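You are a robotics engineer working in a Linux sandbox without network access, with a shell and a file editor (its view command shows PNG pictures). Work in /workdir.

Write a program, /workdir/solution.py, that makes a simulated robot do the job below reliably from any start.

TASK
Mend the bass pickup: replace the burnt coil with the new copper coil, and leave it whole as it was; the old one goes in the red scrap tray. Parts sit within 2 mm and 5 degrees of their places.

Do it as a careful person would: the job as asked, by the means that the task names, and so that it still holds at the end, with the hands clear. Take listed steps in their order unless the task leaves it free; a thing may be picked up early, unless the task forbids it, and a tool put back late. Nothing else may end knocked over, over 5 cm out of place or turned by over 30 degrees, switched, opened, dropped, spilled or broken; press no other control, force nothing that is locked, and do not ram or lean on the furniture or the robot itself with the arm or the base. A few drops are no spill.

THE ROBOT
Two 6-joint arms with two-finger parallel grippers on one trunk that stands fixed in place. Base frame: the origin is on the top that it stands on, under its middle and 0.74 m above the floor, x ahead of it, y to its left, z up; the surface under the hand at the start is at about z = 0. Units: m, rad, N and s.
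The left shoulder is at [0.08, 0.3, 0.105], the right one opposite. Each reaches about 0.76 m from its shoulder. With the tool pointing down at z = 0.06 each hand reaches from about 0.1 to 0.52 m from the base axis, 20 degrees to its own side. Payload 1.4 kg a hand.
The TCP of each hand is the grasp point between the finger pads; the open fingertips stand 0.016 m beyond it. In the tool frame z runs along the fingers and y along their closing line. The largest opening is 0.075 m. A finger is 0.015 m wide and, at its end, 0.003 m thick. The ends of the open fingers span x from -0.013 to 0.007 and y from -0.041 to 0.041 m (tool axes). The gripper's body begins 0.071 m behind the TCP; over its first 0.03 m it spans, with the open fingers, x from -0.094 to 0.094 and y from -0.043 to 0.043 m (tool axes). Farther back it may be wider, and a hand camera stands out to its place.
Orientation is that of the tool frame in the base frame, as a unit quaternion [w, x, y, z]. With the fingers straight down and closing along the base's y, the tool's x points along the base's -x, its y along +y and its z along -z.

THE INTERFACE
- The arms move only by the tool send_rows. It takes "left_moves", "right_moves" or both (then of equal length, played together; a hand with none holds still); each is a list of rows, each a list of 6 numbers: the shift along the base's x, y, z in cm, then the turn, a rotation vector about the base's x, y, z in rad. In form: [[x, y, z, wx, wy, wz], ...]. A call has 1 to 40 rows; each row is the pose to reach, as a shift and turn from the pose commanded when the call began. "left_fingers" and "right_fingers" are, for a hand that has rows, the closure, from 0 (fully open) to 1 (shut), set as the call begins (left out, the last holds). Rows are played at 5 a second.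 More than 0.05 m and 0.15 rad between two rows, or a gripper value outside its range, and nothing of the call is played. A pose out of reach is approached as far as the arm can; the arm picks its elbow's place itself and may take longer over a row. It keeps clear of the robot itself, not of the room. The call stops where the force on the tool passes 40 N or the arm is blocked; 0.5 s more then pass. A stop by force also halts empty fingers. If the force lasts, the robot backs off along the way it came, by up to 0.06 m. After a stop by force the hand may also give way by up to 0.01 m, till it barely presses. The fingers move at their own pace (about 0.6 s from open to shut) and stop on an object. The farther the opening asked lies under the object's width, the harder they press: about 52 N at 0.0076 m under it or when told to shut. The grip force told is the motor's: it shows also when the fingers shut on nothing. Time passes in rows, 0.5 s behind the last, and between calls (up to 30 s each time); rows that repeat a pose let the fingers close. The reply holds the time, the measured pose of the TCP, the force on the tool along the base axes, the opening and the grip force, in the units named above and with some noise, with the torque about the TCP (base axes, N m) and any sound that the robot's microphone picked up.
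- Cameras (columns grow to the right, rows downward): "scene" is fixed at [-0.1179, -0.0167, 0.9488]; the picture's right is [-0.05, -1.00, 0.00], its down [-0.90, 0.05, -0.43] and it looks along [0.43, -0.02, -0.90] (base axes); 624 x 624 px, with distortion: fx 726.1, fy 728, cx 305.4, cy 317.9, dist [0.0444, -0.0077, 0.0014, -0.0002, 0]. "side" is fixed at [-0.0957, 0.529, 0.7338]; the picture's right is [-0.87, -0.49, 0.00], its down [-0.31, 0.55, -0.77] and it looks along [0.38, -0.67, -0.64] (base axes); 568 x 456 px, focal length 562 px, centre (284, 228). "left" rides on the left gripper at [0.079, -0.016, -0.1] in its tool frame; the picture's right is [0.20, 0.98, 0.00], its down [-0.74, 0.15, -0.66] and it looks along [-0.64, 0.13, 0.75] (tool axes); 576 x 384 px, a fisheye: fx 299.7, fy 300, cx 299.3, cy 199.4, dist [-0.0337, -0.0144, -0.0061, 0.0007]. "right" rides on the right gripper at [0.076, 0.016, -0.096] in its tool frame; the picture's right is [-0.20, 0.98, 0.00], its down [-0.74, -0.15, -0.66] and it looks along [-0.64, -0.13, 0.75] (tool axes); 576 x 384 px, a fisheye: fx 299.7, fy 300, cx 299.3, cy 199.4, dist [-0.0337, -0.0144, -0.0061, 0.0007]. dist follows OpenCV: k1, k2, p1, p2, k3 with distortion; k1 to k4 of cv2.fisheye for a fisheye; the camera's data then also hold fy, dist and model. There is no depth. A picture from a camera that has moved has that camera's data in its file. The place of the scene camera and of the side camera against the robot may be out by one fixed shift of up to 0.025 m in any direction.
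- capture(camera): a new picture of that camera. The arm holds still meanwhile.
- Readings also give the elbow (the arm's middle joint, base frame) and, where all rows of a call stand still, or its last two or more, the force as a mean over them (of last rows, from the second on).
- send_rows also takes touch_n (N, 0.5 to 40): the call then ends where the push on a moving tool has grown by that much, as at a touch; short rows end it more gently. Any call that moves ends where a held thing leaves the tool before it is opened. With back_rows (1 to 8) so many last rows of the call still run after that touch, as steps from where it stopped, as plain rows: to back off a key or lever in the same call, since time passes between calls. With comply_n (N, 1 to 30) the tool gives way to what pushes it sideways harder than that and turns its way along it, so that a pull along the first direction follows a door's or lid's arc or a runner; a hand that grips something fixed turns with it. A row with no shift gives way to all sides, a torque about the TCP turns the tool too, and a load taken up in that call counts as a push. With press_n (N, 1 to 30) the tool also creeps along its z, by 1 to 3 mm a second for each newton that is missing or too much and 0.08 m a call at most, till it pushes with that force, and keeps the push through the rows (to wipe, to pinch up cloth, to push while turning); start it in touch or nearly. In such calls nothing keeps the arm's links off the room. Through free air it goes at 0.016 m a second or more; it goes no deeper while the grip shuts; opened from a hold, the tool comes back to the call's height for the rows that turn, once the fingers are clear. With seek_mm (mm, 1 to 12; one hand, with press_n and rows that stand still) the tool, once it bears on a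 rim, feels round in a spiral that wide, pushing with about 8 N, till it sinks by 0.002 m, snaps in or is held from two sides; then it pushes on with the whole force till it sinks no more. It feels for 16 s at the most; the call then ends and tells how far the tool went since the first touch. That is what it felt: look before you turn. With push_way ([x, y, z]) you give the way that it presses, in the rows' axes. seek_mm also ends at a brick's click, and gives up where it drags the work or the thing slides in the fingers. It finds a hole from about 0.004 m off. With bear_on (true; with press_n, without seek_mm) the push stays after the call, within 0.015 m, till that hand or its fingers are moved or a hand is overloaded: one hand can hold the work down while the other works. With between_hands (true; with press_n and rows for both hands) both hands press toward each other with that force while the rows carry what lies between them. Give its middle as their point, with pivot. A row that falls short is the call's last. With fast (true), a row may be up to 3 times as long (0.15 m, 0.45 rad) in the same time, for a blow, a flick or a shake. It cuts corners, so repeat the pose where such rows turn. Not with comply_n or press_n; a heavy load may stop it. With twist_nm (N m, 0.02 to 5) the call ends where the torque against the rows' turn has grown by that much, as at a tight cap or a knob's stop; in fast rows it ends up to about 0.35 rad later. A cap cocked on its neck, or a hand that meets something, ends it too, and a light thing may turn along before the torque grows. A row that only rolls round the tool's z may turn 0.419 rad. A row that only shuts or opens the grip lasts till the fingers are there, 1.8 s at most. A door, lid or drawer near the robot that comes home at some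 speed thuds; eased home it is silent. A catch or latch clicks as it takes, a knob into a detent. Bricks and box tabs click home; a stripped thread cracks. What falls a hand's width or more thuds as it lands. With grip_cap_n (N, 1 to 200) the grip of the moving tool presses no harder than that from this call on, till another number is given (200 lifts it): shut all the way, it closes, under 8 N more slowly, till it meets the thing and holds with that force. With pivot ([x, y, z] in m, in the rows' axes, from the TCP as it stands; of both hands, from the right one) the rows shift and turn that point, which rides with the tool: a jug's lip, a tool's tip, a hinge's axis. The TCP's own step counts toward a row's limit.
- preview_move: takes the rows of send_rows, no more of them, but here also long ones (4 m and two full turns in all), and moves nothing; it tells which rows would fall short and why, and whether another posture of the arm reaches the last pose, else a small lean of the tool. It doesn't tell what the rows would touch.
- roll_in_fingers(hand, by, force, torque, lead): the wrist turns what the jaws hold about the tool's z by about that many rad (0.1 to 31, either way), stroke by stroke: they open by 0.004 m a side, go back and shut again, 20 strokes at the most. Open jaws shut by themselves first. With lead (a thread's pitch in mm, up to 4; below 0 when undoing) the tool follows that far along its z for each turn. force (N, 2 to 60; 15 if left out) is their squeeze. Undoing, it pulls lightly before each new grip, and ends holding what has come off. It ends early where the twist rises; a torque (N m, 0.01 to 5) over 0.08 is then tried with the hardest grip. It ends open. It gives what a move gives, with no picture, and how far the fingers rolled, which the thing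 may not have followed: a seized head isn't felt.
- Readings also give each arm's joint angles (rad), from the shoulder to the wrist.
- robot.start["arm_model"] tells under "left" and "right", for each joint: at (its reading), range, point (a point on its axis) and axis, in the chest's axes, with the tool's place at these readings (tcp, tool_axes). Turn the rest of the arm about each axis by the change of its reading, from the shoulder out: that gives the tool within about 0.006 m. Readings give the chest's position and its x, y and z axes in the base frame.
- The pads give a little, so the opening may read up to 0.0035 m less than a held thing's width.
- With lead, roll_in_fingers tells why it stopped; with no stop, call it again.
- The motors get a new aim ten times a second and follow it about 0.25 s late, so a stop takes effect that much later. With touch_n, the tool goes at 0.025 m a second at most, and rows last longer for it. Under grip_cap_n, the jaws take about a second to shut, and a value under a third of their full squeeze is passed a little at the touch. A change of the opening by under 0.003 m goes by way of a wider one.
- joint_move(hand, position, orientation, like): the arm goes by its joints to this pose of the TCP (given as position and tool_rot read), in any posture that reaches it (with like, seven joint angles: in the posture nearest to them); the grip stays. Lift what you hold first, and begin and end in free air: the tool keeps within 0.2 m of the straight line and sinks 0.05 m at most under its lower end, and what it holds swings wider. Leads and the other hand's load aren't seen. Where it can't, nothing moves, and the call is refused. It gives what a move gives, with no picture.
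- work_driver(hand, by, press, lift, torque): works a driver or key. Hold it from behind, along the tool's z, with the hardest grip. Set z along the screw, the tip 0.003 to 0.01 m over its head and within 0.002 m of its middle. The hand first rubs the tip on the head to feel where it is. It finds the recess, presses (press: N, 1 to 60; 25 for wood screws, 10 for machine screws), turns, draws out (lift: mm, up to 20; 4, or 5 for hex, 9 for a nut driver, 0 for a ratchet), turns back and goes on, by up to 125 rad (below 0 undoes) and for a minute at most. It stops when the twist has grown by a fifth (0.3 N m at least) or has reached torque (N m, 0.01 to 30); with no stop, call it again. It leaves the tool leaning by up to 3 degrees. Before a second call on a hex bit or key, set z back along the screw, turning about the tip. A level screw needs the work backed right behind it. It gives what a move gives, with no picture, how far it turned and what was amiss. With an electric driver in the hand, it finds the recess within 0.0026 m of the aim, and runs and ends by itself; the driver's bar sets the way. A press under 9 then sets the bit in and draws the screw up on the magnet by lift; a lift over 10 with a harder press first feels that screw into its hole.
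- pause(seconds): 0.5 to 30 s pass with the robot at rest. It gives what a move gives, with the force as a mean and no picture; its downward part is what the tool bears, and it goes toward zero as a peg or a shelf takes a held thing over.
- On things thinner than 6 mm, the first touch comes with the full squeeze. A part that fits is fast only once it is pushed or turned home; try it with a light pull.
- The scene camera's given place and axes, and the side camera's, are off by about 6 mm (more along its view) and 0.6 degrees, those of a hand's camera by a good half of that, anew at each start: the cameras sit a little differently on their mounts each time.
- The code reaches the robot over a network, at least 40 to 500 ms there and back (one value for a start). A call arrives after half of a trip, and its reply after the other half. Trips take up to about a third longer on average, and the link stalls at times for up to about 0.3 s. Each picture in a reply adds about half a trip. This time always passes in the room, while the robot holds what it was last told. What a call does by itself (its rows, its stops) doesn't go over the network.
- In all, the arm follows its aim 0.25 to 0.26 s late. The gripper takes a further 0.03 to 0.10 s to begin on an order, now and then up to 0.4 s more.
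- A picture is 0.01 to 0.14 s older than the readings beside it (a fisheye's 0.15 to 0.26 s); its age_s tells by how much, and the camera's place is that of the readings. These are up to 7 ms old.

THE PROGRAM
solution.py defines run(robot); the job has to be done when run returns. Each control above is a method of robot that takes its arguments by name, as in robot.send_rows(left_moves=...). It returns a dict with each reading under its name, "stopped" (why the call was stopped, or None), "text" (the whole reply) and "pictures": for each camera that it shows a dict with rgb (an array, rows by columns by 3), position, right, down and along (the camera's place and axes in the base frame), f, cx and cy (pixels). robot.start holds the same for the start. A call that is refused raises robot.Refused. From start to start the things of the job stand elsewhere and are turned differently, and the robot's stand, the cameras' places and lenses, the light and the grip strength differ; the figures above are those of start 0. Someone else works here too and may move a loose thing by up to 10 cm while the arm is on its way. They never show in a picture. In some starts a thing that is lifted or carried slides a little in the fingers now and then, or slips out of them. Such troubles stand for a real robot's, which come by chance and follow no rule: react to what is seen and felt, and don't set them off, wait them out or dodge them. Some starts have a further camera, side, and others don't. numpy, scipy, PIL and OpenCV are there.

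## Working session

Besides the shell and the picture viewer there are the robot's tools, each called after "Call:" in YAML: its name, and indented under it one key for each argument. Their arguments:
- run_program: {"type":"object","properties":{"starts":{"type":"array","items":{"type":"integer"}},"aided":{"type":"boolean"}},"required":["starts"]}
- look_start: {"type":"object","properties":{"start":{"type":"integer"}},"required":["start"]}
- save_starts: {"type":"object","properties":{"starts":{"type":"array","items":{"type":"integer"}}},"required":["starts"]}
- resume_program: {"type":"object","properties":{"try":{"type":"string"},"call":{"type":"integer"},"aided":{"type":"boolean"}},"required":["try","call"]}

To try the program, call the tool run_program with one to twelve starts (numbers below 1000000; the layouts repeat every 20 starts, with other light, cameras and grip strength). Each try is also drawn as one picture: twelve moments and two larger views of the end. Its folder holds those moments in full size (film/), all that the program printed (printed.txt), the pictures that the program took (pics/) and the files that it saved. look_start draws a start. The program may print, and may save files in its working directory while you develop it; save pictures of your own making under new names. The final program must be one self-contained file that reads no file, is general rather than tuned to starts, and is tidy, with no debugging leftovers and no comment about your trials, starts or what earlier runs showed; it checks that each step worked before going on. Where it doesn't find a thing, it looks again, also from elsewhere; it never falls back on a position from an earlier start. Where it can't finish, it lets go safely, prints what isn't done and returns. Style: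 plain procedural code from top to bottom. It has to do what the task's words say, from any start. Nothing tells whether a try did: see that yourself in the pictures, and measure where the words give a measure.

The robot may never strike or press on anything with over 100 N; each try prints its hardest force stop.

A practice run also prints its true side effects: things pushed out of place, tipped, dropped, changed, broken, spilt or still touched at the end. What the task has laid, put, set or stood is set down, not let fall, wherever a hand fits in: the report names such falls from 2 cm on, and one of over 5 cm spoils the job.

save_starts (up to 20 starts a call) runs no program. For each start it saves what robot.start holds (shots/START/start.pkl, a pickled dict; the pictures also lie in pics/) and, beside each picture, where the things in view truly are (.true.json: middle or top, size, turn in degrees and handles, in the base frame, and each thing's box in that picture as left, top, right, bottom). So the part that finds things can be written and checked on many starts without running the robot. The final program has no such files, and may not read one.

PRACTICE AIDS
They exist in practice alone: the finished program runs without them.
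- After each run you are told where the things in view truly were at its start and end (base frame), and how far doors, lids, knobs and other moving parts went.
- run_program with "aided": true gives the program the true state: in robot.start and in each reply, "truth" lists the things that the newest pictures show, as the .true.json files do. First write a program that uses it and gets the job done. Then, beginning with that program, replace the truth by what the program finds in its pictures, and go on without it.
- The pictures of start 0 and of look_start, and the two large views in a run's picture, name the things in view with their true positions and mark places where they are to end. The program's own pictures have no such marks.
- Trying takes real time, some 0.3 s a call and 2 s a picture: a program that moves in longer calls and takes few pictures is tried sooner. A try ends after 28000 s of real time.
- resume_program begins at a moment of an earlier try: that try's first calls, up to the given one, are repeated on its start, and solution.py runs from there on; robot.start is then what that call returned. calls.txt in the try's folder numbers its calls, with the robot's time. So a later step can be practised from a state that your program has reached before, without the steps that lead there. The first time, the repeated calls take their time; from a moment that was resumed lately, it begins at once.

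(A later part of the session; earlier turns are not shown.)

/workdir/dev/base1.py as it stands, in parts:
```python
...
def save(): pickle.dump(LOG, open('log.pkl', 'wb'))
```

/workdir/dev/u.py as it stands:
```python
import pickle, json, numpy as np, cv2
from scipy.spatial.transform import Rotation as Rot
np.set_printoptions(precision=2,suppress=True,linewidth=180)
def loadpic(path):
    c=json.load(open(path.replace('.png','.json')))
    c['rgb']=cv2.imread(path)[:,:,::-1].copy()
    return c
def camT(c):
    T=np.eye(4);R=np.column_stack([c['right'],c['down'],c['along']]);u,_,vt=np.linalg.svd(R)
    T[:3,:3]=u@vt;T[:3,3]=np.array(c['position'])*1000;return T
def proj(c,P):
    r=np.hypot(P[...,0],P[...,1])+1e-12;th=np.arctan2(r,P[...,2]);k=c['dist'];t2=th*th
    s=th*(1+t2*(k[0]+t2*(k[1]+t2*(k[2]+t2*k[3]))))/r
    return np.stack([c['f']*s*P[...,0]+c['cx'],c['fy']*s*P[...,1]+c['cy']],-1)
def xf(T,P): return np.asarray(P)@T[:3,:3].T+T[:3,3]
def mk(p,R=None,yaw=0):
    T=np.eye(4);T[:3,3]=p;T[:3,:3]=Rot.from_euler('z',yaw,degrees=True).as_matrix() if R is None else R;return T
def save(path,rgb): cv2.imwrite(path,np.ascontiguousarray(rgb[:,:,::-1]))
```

Call:
run_program:
  starts: [4,11,2,5,6,7]
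  aided: true

```text
start 4: the program ran to its end; ended at 392 s after 216 calls; force stops 0; side effects: none; picture: runs/013_start4/film.png
truly, at the start (base frame, m): copper coil middle [0.066, -0.143, 0.006], turned -72.0 degrees; blue pickup cover middle [0.269, -0.115, 0.039], turned -90.0 degrees; scrap top [0.284, -0.275, 0.004], turned 0.0 degrees; valve shield middle [0.379, 0.275, 0.03], turned -90.0 degrees; valve shield middle [0.439, 0.275, 0.03], turned -90.0 degrees; valve shield middle [0.379, 0.219, 0.03], turned -90.0 degrees; green pilot jewel middle [0.319, 0.275, 0.009], turned -90.0 degrees; valve shield middle [0.379, 0.163, 0.03], turned -90.0 degrees; red scrap tray middle [0.284, -0.275, 0.013], turned 0.0 degrees; pointer knob middle [0.259, 0.275, 0.008], turned -100.0 degrees; red fuse cap middle [0.319, 0.163, 0.01], turned -90.0 degrees; pointer knob middle [0.259, 0.219, 0.008], turned -145.0 degrees; red patch plug middle [0.31, -0.422, 0.007], turned -90.0 degrees; pointer knob middle [0.259, 0.163, 0.008], turned -60.0 degrees; red patch plug middle [0.31, -0.464, 0.007], turned -90.0 degrees; pointer knob middle [0.199, 0.275, 0.008], turned -70.0 degrees
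truly, at the end (base frame, m): copper coil middle [0.269, -0.115, 0.031], turned -90.0 degrees; blue pickup cover middle [0.269, -0.115, 0.039], turned -90.0 degrees; burnt coil middle [0.281, -0.274, 0.01], turned -180.0 degrees; scrap top [0.284, -0.275, 0.004], turned 0.0 degrees; valve shield middle [0.379, 0.275, 0.03], turned -90.0 degrees; valve shield middle [0.439, 0.275, 0.03], turned -90.0 degrees; valve shield middle [0.379, 0.219, 0.03], turned -90.0 degrees; green pilot jewel middle [0.319, 0.275, 0.009], turned -90.0 degrees; valve shield middle [0.379, 0.163, 0.03], turned -90.0 degrees; red scrap tray middle [0.284, -0.275, 0.013], turned 0.0 degrees; pointer knob middle [0.259, 0.275, 0.008], turned -100.0 degrees; red fuse cap middle [0.319, 0.163, 0.01], turned -90.0 degrees; pointer knob middle [0.259, 0.219, 0.008], turned -145.0 degrees; red patch plug middle [0.31, -0.422, 0.007], turned -90.0 degrees; pointer knob middle [0.259, 0.163, 0.008], turned -60.0 degrees; pointer knob middle [0.199, 0.275, 0.008], turned -70.0 degrees
The pickup is mended and the burnt coil is in the scrap tray.

start 11: the program ran to its end; ended at 456 s after 219 calls; force stops 0; side effects: none; picture: runs/013_start11/film.png
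truly, at the start (base frame, m): copper coil middle [0.372, -0.041, 0.006], turned 55.0 degrees; white taped coil middle [0.269, -0.115, 0.044], turned -90.0 degrees; blue pickup cover middle [0.269, -0.115, 0.039], turned -90.0 degrees; scrap top [0.177, -0.107, 0.004], turned 92.0 degrees; valve shield middle [0.379, 0.275, 0.03], turned -90.0 degrees; valve shield middle [0.439, 0.275, 0.03], turned -90.0 degrees; valve shield middle [0.379, 0.219, 0.03], turned -90.0 degrees; green pilot jewel middle [0.319, 0.275, 0.009], turned -90.0 degrees; valve shield middle [0.379, 0.163, 0.03], turned -90.0 degrees; pointer knob middle [0.259, 0.275, 0.008], turned -100.0 degrees; red fuse cap middle [0.319, 0.163, 0.01], turned -90.0 degrees; pointer knob middle [0.259, 0.219, 0.008], turned -145.0 degrees; red patch plug middle [0.31, -0.422, 0.007], turned -90.0 degrees; pointer knob middle [0.259, 0.163, 0.008], turned -60.0 degrees; pointer knob middle [0.199, 0.275, 0.008], turned -70.0 degrees; red patch plug middle [0.31, -0.464, 0.007], turned -90.0 degrees
truly, at the end (base frame, m): copper coil middle [0.269, -0.115, 0.03], turned -90.0 degrees; white taped coil middle [0.269, -0.115, 0.044], turned -90.0 degrees; blue pickup cover middle [0.269, -0.115, 0.04], turned -90.0 degrees; burnt coil middle [0.178, -0.111, 0.01], turned -88.0 degrees; scrap top [0.177, -0.107, 0.004], turned 92.0 degrees; valve shield middle [0.379, 0.275, 0.03], turned -90.0 degrees; valve shield middle [0.439, 0.275, 0.03], turned -90.0 degrees; valve shield middle [0.379, 0.219, 0.03], turned -90.0 degrees; green pilot jewel middle [0.319, 0.275, 0.009], turned -90.0 degrees; valve shield middle [0.379, 0.163, 0.03], turned -90.0 degrees; pointer knob middle [0.259, 0.275, 0.008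], turned -100.0 degrees; red fuse cap middle [0.319, 0.163, 0.01], turned -90.0 degrees; pointer knob middle [0.259, 0.219, 0.008], turned -145.0 degrees; pointer knob middle [0.259, 0.163, 0.008], turned -60.0 degrees; red patch plug middle [0.31, -0.422, 0.007], turned -90.0 degrees; pointer knob middle [0.199, 0.275, 0.008], turned -70.0 degrees
The pickup is mended and the burnt coil is in the scrap tray.

start 2: the program ran to its end; ended at 390 s after 210 calls; force stops 0; side effects: none; picture: runs/013_start2/film.png
truly, at the start (base frame, m): copper coil middle [0.188, -0.082, 0.006], turned 104.0 degrees; white taped coil middle [0.319, -0.215, 0.044], turned -90.0 degrees; blue pickup cover middle [0.319, -0.215, 0.039], turned -90.0 degrees; scrap top [0.334, -0.375, 0.004], turned 0.0 degrees; amplifier chassis middle [0.334, 0.4, 0.063], turned -90.0 degrees; red scrap tray middle [0.334, -0.375, 0.013], turned 0.0 degrees; pointer knob middle [0.309, 0.175, 0.008], turned -100.0 degrees; green pilot jewel middle [0.369, 0.175, 0.009], turned -90.0 degrees; pointer knob middle [0.249, 0.175, 0.008], turned -70.0 degrees; valve shield middle [0.429, 0.175, 0.03], turned -90.0 degrees; pointer knob middle [0.309, 0.119, 0.008], turned -145.0 degrees; pointer knob middle [0.249, 0.119, 0.008], turned -125.0 degrees; valve shield middle [0.429, 0.119, 0.03], turned -90.0 degrees; valve shield middle [0.489, 0.175, 0.03], turned -90.0 degrees; red patch plug middle [0.36, -0.522, 0.007], turned -90.0 degrees; pointer knob middle [0.309, 0.063, 0.008], turned -60.0 degrees
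truly, at the end (base frame, m): copper coil middle [0.319, -0.215, 0.03], turned -90.0 degrees; white taped coil middle [0.319, -0.215, 0.044], turned -90.0 degrees; blue pickup cover middle [0.319, -0.215, 0.039], turned -90.0 degrees; burnt coil middle [0.332, -0.378, 0.01], turned 179.0 degrees; scrap top [0.334, -0.375, 0.004], turned 0.0 degrees; amplifier chassis middle [0.334, 0.4, 0.063], turned -90.0 degrees; pointer knob middle [0.309, 0.175, 0.008], turned -100.0 degrees; red scrap tray middle [0.334, -0.375, 0.013], turned 0.0 degrees; green pilot jewel middle [0.369, 0.175, 0.009], turned -90.0 degrees; pointer knob middle [0.249, 0.175, 0.008], turned -70.0 degrees; valve shield middle [0.429, 0.175, 0.03], turned -90.0 degrees; pointer knob middle [0.309, 0.119, 0.008], turned -145.0 degrees; pointer knob middle [0.249, 0.119, 0.008], turned -125.0 degrees; valve shield middle [0.429, 0.119, 0.03], turned -90.0 degrees; valve shield middle [0.489, 0.175, 0.03], turned -90.0 degrees; pointer knob middle [0.309, 0.063, 0.008], turned -60.0 degrees
The pickup is mended and the burnt coil is in the scrap tray.

start 5: the program ran to its end; ended at 482 s after 227 calls; force stops 0; side effects: none; picture: runs/013_start5/film.png
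truly, at the start (base frame, m): copper coil middle [0.152, 0.0, 0.006], turned 39.0 degrees; blue pickup cover middle [0.269, -0.115, 0.039], turned -90.0 degrees; scrap top [0.284, -0.275, 0.004], turned 0.0 degrees; valve shield middle [0.379, 0.275, 0.03], turned -90.0 degrees; valve shield middle [0.439, 0.275, 0.03], turned -90.0 degrees; valve shield middle [0.379, 0.219, 0.03], turned -90.0 degrees; green pilot jewel middle [0.319, 0.275, 0.009], turned -90.0 degrees; valve shield middle [0.379, 0.163, 0.03], turned -90.0 degrees; red scrap tray middle [0.284, -0.275, 0.013], turned 0.0 degrees; pointer knob middle [0.259, 0.275, 0.008], turned -100.0 degrees; red fuse cap middle [0.319, 0.163, 0.01], turned -90.0 degrees; pointer knob middle [0.259, 0.219, 0.008], turned -145.0 degrees; red patch plug middle [0.31, -0.422, 0.007], turned -90.0 degrees; pointer knob middle [0.259, 0.163, 0.008], turned -60.0 degrees; red patch plug middle [0.31, -0.464, 0.007], turned -90.0 degrees; pointer knob middle [0.199, 0.275, 0.008], turned -70.0 degrees
truly, at the end (base frame, m): copper coil middle [0.269, -0.115, 0.03], turned -90.0 degrees; blue pickup cover middle [0.269, -0.115, 0.039], turned -90.0 degrees; burnt coil middle [0.28, -0.276, 0.01], turned 180.0 degrees; scrap top [0.284, -0.275, 0.004], turned 0.0 degrees; valve shield middle [0.379, 0.275, 0.03], turned -90.0 degrees; valve shield middle [0.439, 0.275, 0.03], turned -90.0 degrees; valve shield middle [0.379, 0.219, 0.03], turned -90.0 degrees; green pilot jewel middle [0.319, 0.275, 0.009], turned -90.0 degrees; valve shield middle [0.379, 0.163, 0.03], turned -90.0 degrees; pointer knob middle [0.259, 0.275, 0.008], turned -100.0 degrees; red scrap tray middle [0.284, -0.275, 0.013], turned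 0.0 degrees; red fuse cap middle [0.319, 0.163, 0.01], turned -90.0 degrees; pointer knob middle [0.259, 0.219, 0.008], turned -145.0 degrees; red patch plug middle [0.31, -0.422, 0.007], turned -90.0 degrees; pointer knob middle [0.259, 0.163, 0.008], turned -60.0 degrees; pointer knob middle [0.199, 0.275, 0.008], turned -70.0 degrees
The pickup is mended and the burnt coil is in the scrap tray.

start 6: the program ran to its end; ended at 204 s after 90 calls; force stops 0; side effects: none; picture: runs/013_start6/film.png
truly, at the start (base frame, m): copper coil middle [0.211, -0.08, 0.006], turned 156.0 degrees; white taped coil middle [0.319, -0.165, 0.044], turned -90.0 degrees; blue pickup cover middle [0.319, -0.165, 0.039], turned -90.0 degrees; scrap top [0.334, -0.325, 0.004], turned 0.0 degrees; valve shield middle [0.429, 0.225, 0.03], turned -90.0 degrees; valve shield middle [0.429, 0.169, 0.03], turned -90.0 degrees; green pilot jewel middle [0.369, 0.225, 0.009], turned -90.0 degrees; red scrap tray middle [0.334, -0.325, 0.013], turned 0.0 degrees; valve shield middle [0.489, 0.225, 0.03], turned -90.0 degrees; pointer knob middle [0.309, 0.225, 0.008], turned -100.0 degrees; valve shield middle [0.429, 0.113, 0.03], turned -90.0 degrees; pointer knob middle [0.309, 0.169, 0.008], turned -145.0 degrees; red fuse cap middle [0.369, 0.113, 0.01], turned -90.0 degrees; pointer knob middle [0.309, 0.113, 0.008], turned -60.0 degrees; pointer knob middle [0.249, 0.225, 0.008], turned -70.0 degrees; pointer knob middle [0.249, 0.169, 0.008], turned -125.0 degrees
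truly, at the end (base frame, m): copper coil middle [0.211, -0.08, 0.006], turned 156.0 degrees; steel screen middle [0.319, -0.165, 0.04], turned -90.0 degrees; white taped coil middle [0.393, -0.17, 0.009], turned -110.0 degrees; blue pickup cover middle [0.239, -0.165, 0.014], turned -90.0 degrees; burnt coil middle [0.319, -0.165, 0.031], turned -90.0 degrees; scrap top [0.334, -0.325, 0.004], turned 0.0 degrees; valve shield middle [0.429, 0.225, 0.03], turned -90.0 degrees; valve shield middle [0.429, 0.169, 0.03], turned -90.0 degrees; green pilot jewel middle [0.369, 0.225, 0.009], turned -90.0 degrees; valve shield middle [0.489, 0.225, 0.03], turned -90.0 degrees; pointer knob middle [0.309, 0.225, 0.008], turned -100.0 degrees; valve shield middle [0.429, 0.113, 0.03], turned -90.0 degrees; pointer knob middle [0.309, 0.169, 0.008], turned -145.0 degrees; red scrap tray middle [0.334, -0.325, 0.013], turned 0.0 degrees; red fuse cap middle [0.369, 0.113, 0.01], turned -90.0 degrees; pointer knob middle [0.309, 0.113, 0.008], turned -60.0 degrees
The white coil is not in the fingers.
Stopped: the white coil was not found. Not done: lift off the white coil, lift off the steel screen, lay the burnt coil in the scrap tray, fit the copper coil, fit the steel screen, fit the white coil, fit the cover.

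start 7: the program ran to its end; ended at 398 s after 187 calls; force stops 0; side effects: none; picture: runs/013_start7/film.png
truly, at the start (base frame, m): copper coil middle [0.339, 0.024, 0.006], turned 132.0 degrees; white taped coil middle [0.269, -0.115, 0.044], turned -90.0 degrees; blue pickup cover middle [0.269, -0.115, 0.039], turned -90.0 degrees; scrap top [0.284, -0.275, 0.004], turned 0.0 degrees; valve shield middle [0.379, 0.275, 0.03], turned -90.0 degrees; valve shield middle [0.439, 0.275, 0.03], turned -90.0 degrees; valve shield middle [0.379, 0.219, 0.03], turned -90.0 degrees; green pilot jewel middle [0.319, 0.275, 0.009], turned -90.0 degrees; valve shield middle [0.379, 0.163, 0.03], turned -90.0 degrees; red scrap tray middle [0.284, -0.275, 0.013], turned 0.0 degrees; pointer knob middle [0.259, 0.275, 0.008], turned -100.0 degrees; red fuse cap middle [0.319, 0.163, 0.01], turned -90.0 degrees; pointer knob middle [0.259, 0.219, 0.008], turned -145.0 degrees; red patch plug middle [0.31, -0.422, 0.007], turned -90.0 degrees; pickup leaflet middle [0.532, -0.126, 0.133], turned -94.0 degrees; pointer knob middle [0.259, 0.163, 0.008], turned -60.0 degrees
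truly, at the end (base frame, m): copper coil middle [0.269, -0.115, 0.03], turned -90.0 degrees; white taped coil middle [0.269, -0.115, 0.044], turned -90.0 degrees; blue pickup cover middle [0.269, -0.115, 0.039], turned -90.0 degrees; burnt coil middle [0.281, -0.278, 0.01], turned 180.0 degrees; scrap top [0.284, -0.275, 0.004], turned 0.0 degrees; valve shield middle [0.379, 0.275, 0.03], turned -90.0 degrees; valve shield middle [0.439, 0.275, 0.03], turned -90.0 degrees; valve shield middle [0.379, 0.219, 0.03], turned -90.0 degrees; green pilot jewel middle [0.319, 0.275, 0.009], turned -90.0 degrees; valve shield middle [0.379, 0.163, 0.03], turned -90.0 degrees; pointer knob middle [0.259, 0.275, 0.008], turned -100.0 degrees; red fuse cap middle [0.319, 0.163, 0.01], turned -90.0 degrees; red scrap tray middle [0.284, -0.275, 0.013], turned 0.0 degrees; pointer knob middle [0.259, 0.219, 0.008], turned -145.0 degrees; pickup leaflet middle [0.532, -0.126, 0.133], turned -94.0 degrees; red patch plug middle [0.31, -0.422, 0.007], turned -90.0 degrees
The pickup is mended and the burnt coil is in the scrap tray.
```

```bash
cd /workdir && cut -c1-170 runs/013_start6/trace.txt | sed -n '/bring white/,$p' | head -42; ls runs/013_start6/pics | tr '\n' ' '; echo; cut -c1-190 runs/013_start11/trace.txt | tail -22
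```

```text
 38 > bring white coil park is_parked
 38  > take white coil
 39   fingers 38 -> 38.1
 40   move (331.7 -167.6 79.7 h-90.2 t0.1) [1.74 0.47 -0.11 | 0.1 -0.1 0.2] gap 38.1 t 88
 41   see holder pic 41 (331.5 -167.2 -0.4 h-90.2 t0.3) 97/100  
 41   see white coil pic 41 (332.1 -167.2 36.6 h-90.2 t0.2) 95/79/100 rel[-0.06 0.68 36.98 | -0.0 -0.2 0.0] true [319, -165, 44] -90.0 0
 42   move (331.3 -167.3 71.6 h-90.2 t0.3) [-0.18 -0.68 0.56 | -0.3 0.2 0.3] gap 38.1 t 89
 43   move (331.3 -167.3 60.6 h-90.2 t0.3) [0.42 -0.16 0.50 | 0.1 0.2 -0.3] gap 38.1 t 91
 44   fingers 0 -> 17.4
 45   move (331.3 -167.3 82.1 h-90.2 t0.3) [0.04 -0.01 -1.56 | -0.3 -0.0 -0.0] gap 17.4 t 95
 46   see white coil pic 46 (331.1 -166.0 57.0 h-90.1 t0.3)  rel[-1.30 -0.25 57.36 | -0.3 -0.5 0.1] grip[-1.29 -0.17 -23.55 | 0.0 -0.4 0.1] true [320, -164, 63] -90.0 0
 46  > park view
 46   > parking_spot view
 46   < parking_spot (409.0 -172.2 0.0 h-90.1 t0.0)
 46   > set_down (409.0 -172.2 0.0 h-90.1 t0.0)
 47    STOPPED stopped in row 12 (right hand): the held thing left the tool; the commanded pose is now the measured one
 47    PRINT The white coil is not in the fingers.
 47    move (409.2 -173.6 35.5 h-90.2 t0.4) [-0.94 -0.42 16.20 | -0.2 0.2 0.1] gap 0.0 t 98
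 47   < set_down False
 48  fingers 38 -> 38.1
 48  > locate white coil
 49   see white coil pic 49 None 11/10/36  true [393, -170, 9] -110.0 90
 50   move (408.5 -196.3 95.0 h-90.0 t0.0) [-1.22 1.70 5.73 | 0.1 0.3 -0.2] gap 38.1 t 103
 51   see white coil pic 51 None 14/16/41  true [393, -170, 9] -110.0 90
 51   see white coil pic 51 None 33/35/99 23/24/89 14/12/81  true [393, -170, 9] -110.0 90
 51   see white coil pic 51 None 33/35/87 16/14/75 15/14/79  true [393, -170, 9] -110.0 90
 51   see white coil pic 51 None 41/48/50 33/30/100 35/36/42  true [393, -170, 9] -110.0 90
 51   see white coil pic 51 None 20/21/100 32/30/100 29/29/100  true [393, -170, 9] -110.0 90
 52   move (348.5 -221.3 110.0 h-90.0 t0.0) [-2.85 6.12 9.54 | 1.7 1.0 0.0] gap 38.1 t 107
 53   see white coil pic 53 None 6/6/3  true [393, -170, 9] -110.0 90
 53   see white coil pic 53 None 32/30/100 35/33/99 35/33/100  true [393, -170, 9] -110.0 90
 53   see white coil pic 53 None 40/38/100 47/44/100 35/37/48  true [393, -170, 9] -110.0 90
 53   see white coil pic 53 None 33/29/100 46/45/100 39/37/100  true [393, -170, 9] -110.0 90
 53   see white coil pic 53 None 22/21/88 20/21/100 33/32/100  true [393, -170, 9] -110.0 90
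 54   move (468.5 -141.3 110.0 h-90.0 t0.0) [-12.16 29.12 5.71 | 7.4 3.6 -0.3] gap 38.1 t 113
 55   see white coil pic 55 None 7/9/27  true [393, -170, 9] -110.0 90
 55   see white coil pic 55 None 28/30/100 17/17/71 23/22/86  true [393, -170, 9] -110.0 90
 55   see white coil pic 55 None 42/44/92 28/26/60 34/33/71  true [393, -170, 9] -110.0 90
 55   see white coil pic 55 None 29/28/68 21/20/52 16/17/76  true [393, -170, 9] -110.0 90
 55   see white coil pic 55 None 22/21/100 19/20/100 21/23/100  true [393, -170, 9] -110.0 90
 55   > find white coil
 56    see white coil pic 56 (379.9 -164.4 16.8 h70.1 t0.2) 42/40/98 28/23/100 27/27/100  true [393, -170, 9] -110.0 90
000_left.json 000_left.png 000_right.json 000_right.png 000_scene.json 000_scene.png 000_side.json 000_side.png 001_scene.json 001_scene.png 004_right.json 004_right.png 006_right.json 006_right.png 009_right.json 009_right.png 012_right.json 012_right.png 014_right.json 014_right.png 018_right.json 018_right.png 020_right.json 020_right.png 021_scene.json 021_scene.png 024_right.json 024_right.png 026_right.json 026_right.png 028_scene.json 028_scene.png 031_right.json 031_right.png 035_right.json 035_right.png 041_right.json 041_right.png 044_right.json 044_right.png 050_right.json 050_right.png 053_right.json 053_right.png 060_right.json 060_right.png 064_right.json 064_right.png 066_right.json 066_right.png 069_right.json 069_right.png 072_right.json 072_right.png 073_scene.json 073_scene.png 075_right.json 075_right.png 078_right.json 078_right.png 079_scene.json 079_scene.png 081_right.json 081_right.png 084_right.json 084_right.png 087_right.json 087_right.png 088_scene.json 088_scene.png 090_right.json 090_right.png 093_right.json 093_right.png 094_scene.json 094_scene.png 096_right.json 096_right.png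 099_right.json 099_right.png 100_scene.json 100_scene.png 102_right.json 102_right.png 103_scene.json 103_scene.png 105_right.json 105_right.png 108_right.json 108_right.png 109_scene.json 109_scene.png 111_right.json 111_right.png 
206    see cover pic 206 (275.1 -118.0 55.2 h-90.2 t0.2)  rel[-0.83 -0.12 54.93 | 0.0 0.1 -0.0] grip[-0.68 -0.03 -28.91 | -0.1 0.1 -0.0] true [269, -115, 70] -90.0 0
207    sway [-0.67 -0.45 -0.19 | -0.0 -0.1 0.1] F [-1.7, -1.4, -1.7]
208    sway [-0.37 0.16 0.33 | 0.0 0.1 0.1] F [-0.7, -1.0, -1.1]
209    sway [1.15 -0.04 -0.80 | -0.0 -0.1 -0.0] F [-1.5, -0.2, -0.1]
209   < line_up True
209   > slide_down cover
210    sway [-0.43 -0.17 0.22 | -0.0 0.1 -0.0] F [0.2, 0.6, -0.8]
211    sway [-0.50 -0.00 0.23 | -0.0 -0.1 -0.2] F [0.4, 0.4, -0.1]
212    sway [-0.45 -0.23 3.12 | 0.3 0.4 -0.2] F [-1.3, -0.3, 1.4]
212   < slide_down True
213   see holder pic 213 (274.9 -118.2 0.2 h-90.2 t0.2) 90/90  
213   see cover pic 213 (275.2 -118.3 25.7 h-90.3 t0.5)  rel[0.08 0.26 25.54 | 0.4 0.2 -0.1] grip[-0.48 -0.01 -28.66 | -0.0 0.1 0.0] true [269, -115, 40] -90.0 0
215   fingers 46 -> 46.2
216   move (274.4 -118.5 88.7 h-90.1 t0.4) [0.90 -0.28 1.24 | 0.0 0.2 0.0] gap 46.2 t 450
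216  > locate cover
217   see holder pic 217 (274.4 -118.2 0.6 h-90.0 t0.0) 99/90  
217   see cover pic 217 (274.7 -118.3 26.3 h-90.1 t0.2) 92/99 rel[0.13 0.29 25.69 | -0.0 0.2 -0.1] true [269, -115, 40] -90.0 0
217 PRINT The pickup is mended and the burnt coil is in the scrap tray.
217 > withdraw (398.8 -293.4 141.4 h179.7 t1.4)
218  fingers 75 -> 75.0
219  move (398.8 -293.4 141.4 h179.7 t1.4) [-10.32 -0.88 0.06 | 0.3 2.3 -0.3] gap 75.0 t 456
219 offsets [  0.    -5.03   9.57 -28.51  11.05 -50.31] play [ 7.72 18.39 17.17 16.05 12.87 10.61] mount [ 81.82  14.77 -97.31]
```

```bash
cd /workdir && python3 dev/mont.py /tmp/a.png 2 1.1 runs/013_start6/pics/0{64,66,69,72}_right.png; cat dev/mont.py dev/show.py dev/lib.py
```

```text
import sys
from PIL import Image
# usage: mont.py out cols scale [crop=x0,y0,x1,y1] files...
out, cols, sc = sys.argv[1], int(sys.argv[2]), float(sys.argv[3])
fs = sys.argv[4:]; crop=None
if fs[0].startswith('crop='):
    crop=tuple(map(int,fs[0][5:].split(','))); fs=fs[1:]
ims=[Image.open(f).convert('RGB') for f in fs]
if crop: ims=[i.crop(crop) for i in ims]
ims=[i.resize((int(i.width*sc),int(i.height*sc)),Image.BICUBIC) for i in ims]
w=max(i.width for i in ims); h=max(i.height for i in ims)
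W=Image.new('RGB',(w*cols,h*((len(ims)+cols-1)//cols)))
for k,i in enumerate(ims): W.paste(i,((k%cols)*w,(k//cols)*h))
W.save(out)
# show.py run out cols scale crop(x0,y0,x1,y1) pic[:thing] ...   overlays the logged fits (refit=1 refits with current models)
import sys,os
exec(open('/workdir/dev/lib.py').read())
def load(run):
    return pickle.load(open(f'{run}/trace.pkl','rb'))
def picpath(run,n):
    caps=[int(l.split()[0]) for l in open(run+'/calls.txt') if 'capture' in l]
    return sorted(p for p in glob.glob(run+'/pics/*.png') if '/000_' not in p)[caps.index(n)]
def viewof(run,f):
    c=loadpic(picpath(run,f['pic'][0]));v=new_view(c,f['place']);v.hidden=f['hidden'];return v
TH={t.name:t for t in THINGS}
if __name__=='__main__':
    run=glob.glob(f'/workdir/runs/{sys.argv[1]}')[0];F=load(run);ims=[];crop=tuple(map(int,sys.argv[4].split(',')))
    for a in sys.argv[5:]:
        n,_,th=a.partition(':');fs={f['thing']:f for f in F if f['pic'][0]==int(n) and th in f['thing']}
        if not fs: fs={None:[f for f in F if f['pic'][0]==int(n)][0]}
        v=viewof(run,list(fs.values())[0])
        items=[] if os.environ.get('RAW') else [(TH[k],f['pose'] if f['pose'] is not None else f['guesses'][0],f['bodies']) for k,f in fs.items() if k and (f['pose'] is not None or f['guesses'])]
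        ims.append(overlay(v,items,crop,float(sys.argv[3]),a))
    sheet(ims,int(sys.argv[2]))
import sys, pickle, json, glob, time
sys.path.insert(0,'/workdir/dev')
exec(''.join(open(f).read() for f in sorted(glob.glob('/workdir/src/[a-z]_*.py'))))
from u import loadpic, save
np.set_printoptions(precision=2,suppress=True,linewidth=200)
def overlay(view,items,crop=None,sc=2.5,text=''):
    crop=crop or (0,0,*view.size)
    im=cv2.resize(view.rgb[crop[1]:crop[3],crop[0]:crop[2]].clip(0,255).astype(np.uint8),None,fx=sc,fy=sc,interpolation=cv2.INTER_CUBIC)
    for thing,pose,bodies in items:
        f=measure_edges(view,thing,pose,bodies,1.5)
        if f is None: continue
        uv=project(view,f[0],pose);miss=((uv-f[1])*f[2]).sum(1)
        for p,m,w in zip(uv,miss,f[3]):
            cv2.circle(im,tuple((((p-crop[:2]+.5)*sc-.5)*16).round().astype(int)),12,(0,255,0) if abs(m)<.7 and w>.1 else (255,0,0),-1,cv2.LINE_AA,4)
    cv2.putText(im,text,(3,14),0,.45,(255,255,0))
    return im
def sheet(ims,cols,out='/tmp/a.png'):
    ims=list(ims)
    while len(ims)%cols: ims.append(ims[0]*0)
    save(out,np.vstack([np.hstack(ims[i:i+cols]) for i in range(0,len(ims),cols)]))
```

View /tmp/a.png

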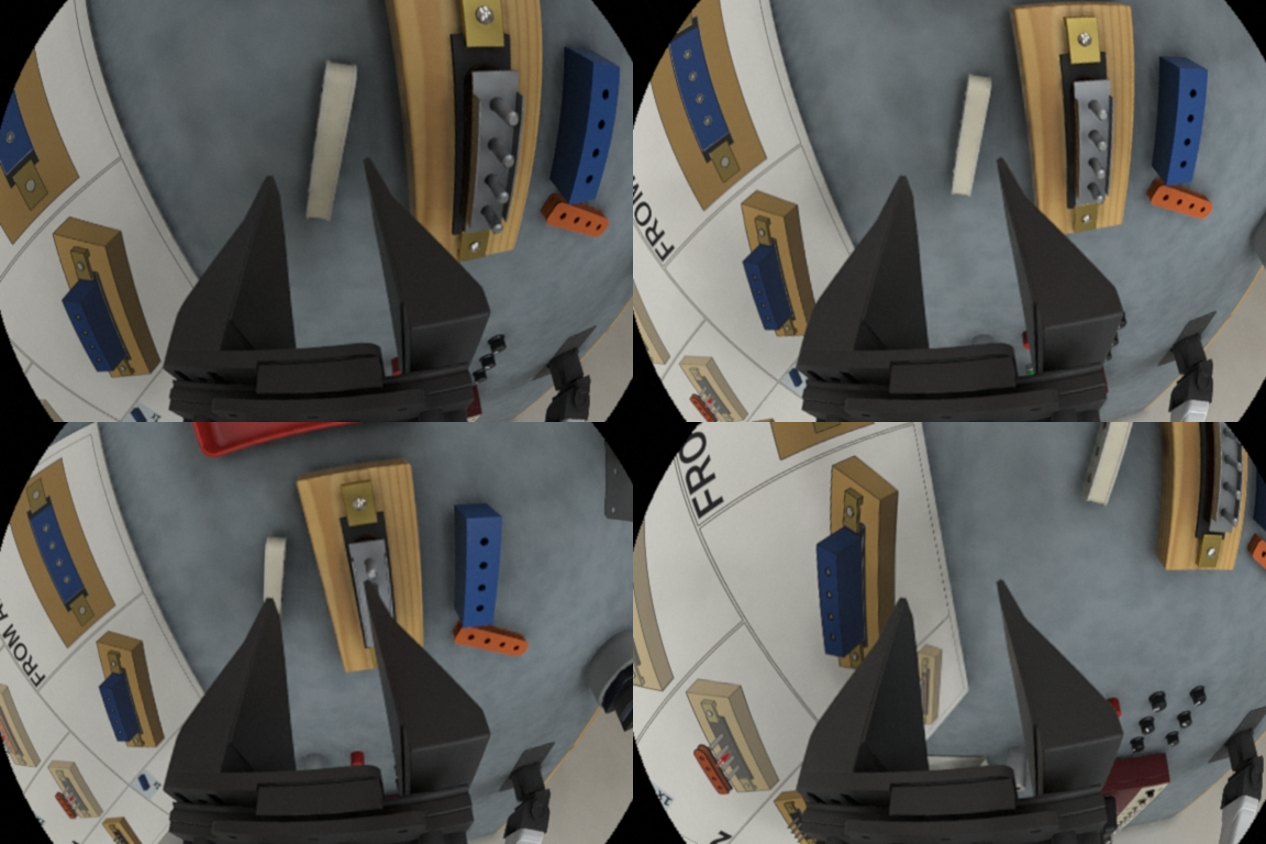

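```bash
cd /workdir && python3 - <<'EOF'
from PIL import Image
import glob
r='runs/013_start6/pics/'
items=[('064',(250,40,360,210)),('072',(380,0,490,170)),('069',(200,70,310,240)),('078',(200,40,380,300)),('081',(200,40,380,300))]
W=Image.new('RGB',(1320,680))
x=0
for n,c in items[:3]:
    im=Image.open(r+n+'_right.png').convert('RGB').crop(c).resize((440,680),Image.LANCZOS);W.paste(im,(x,0));x+=440
W.save('/tmp/a.png')
EOF
python3 dev/mont.py /tmp/b.png 4 0.55 runs/013_start6/pics/{075,078,081,084,087,090,093,096,099,102,105,108}_right.png
```

```text
(no output)
```

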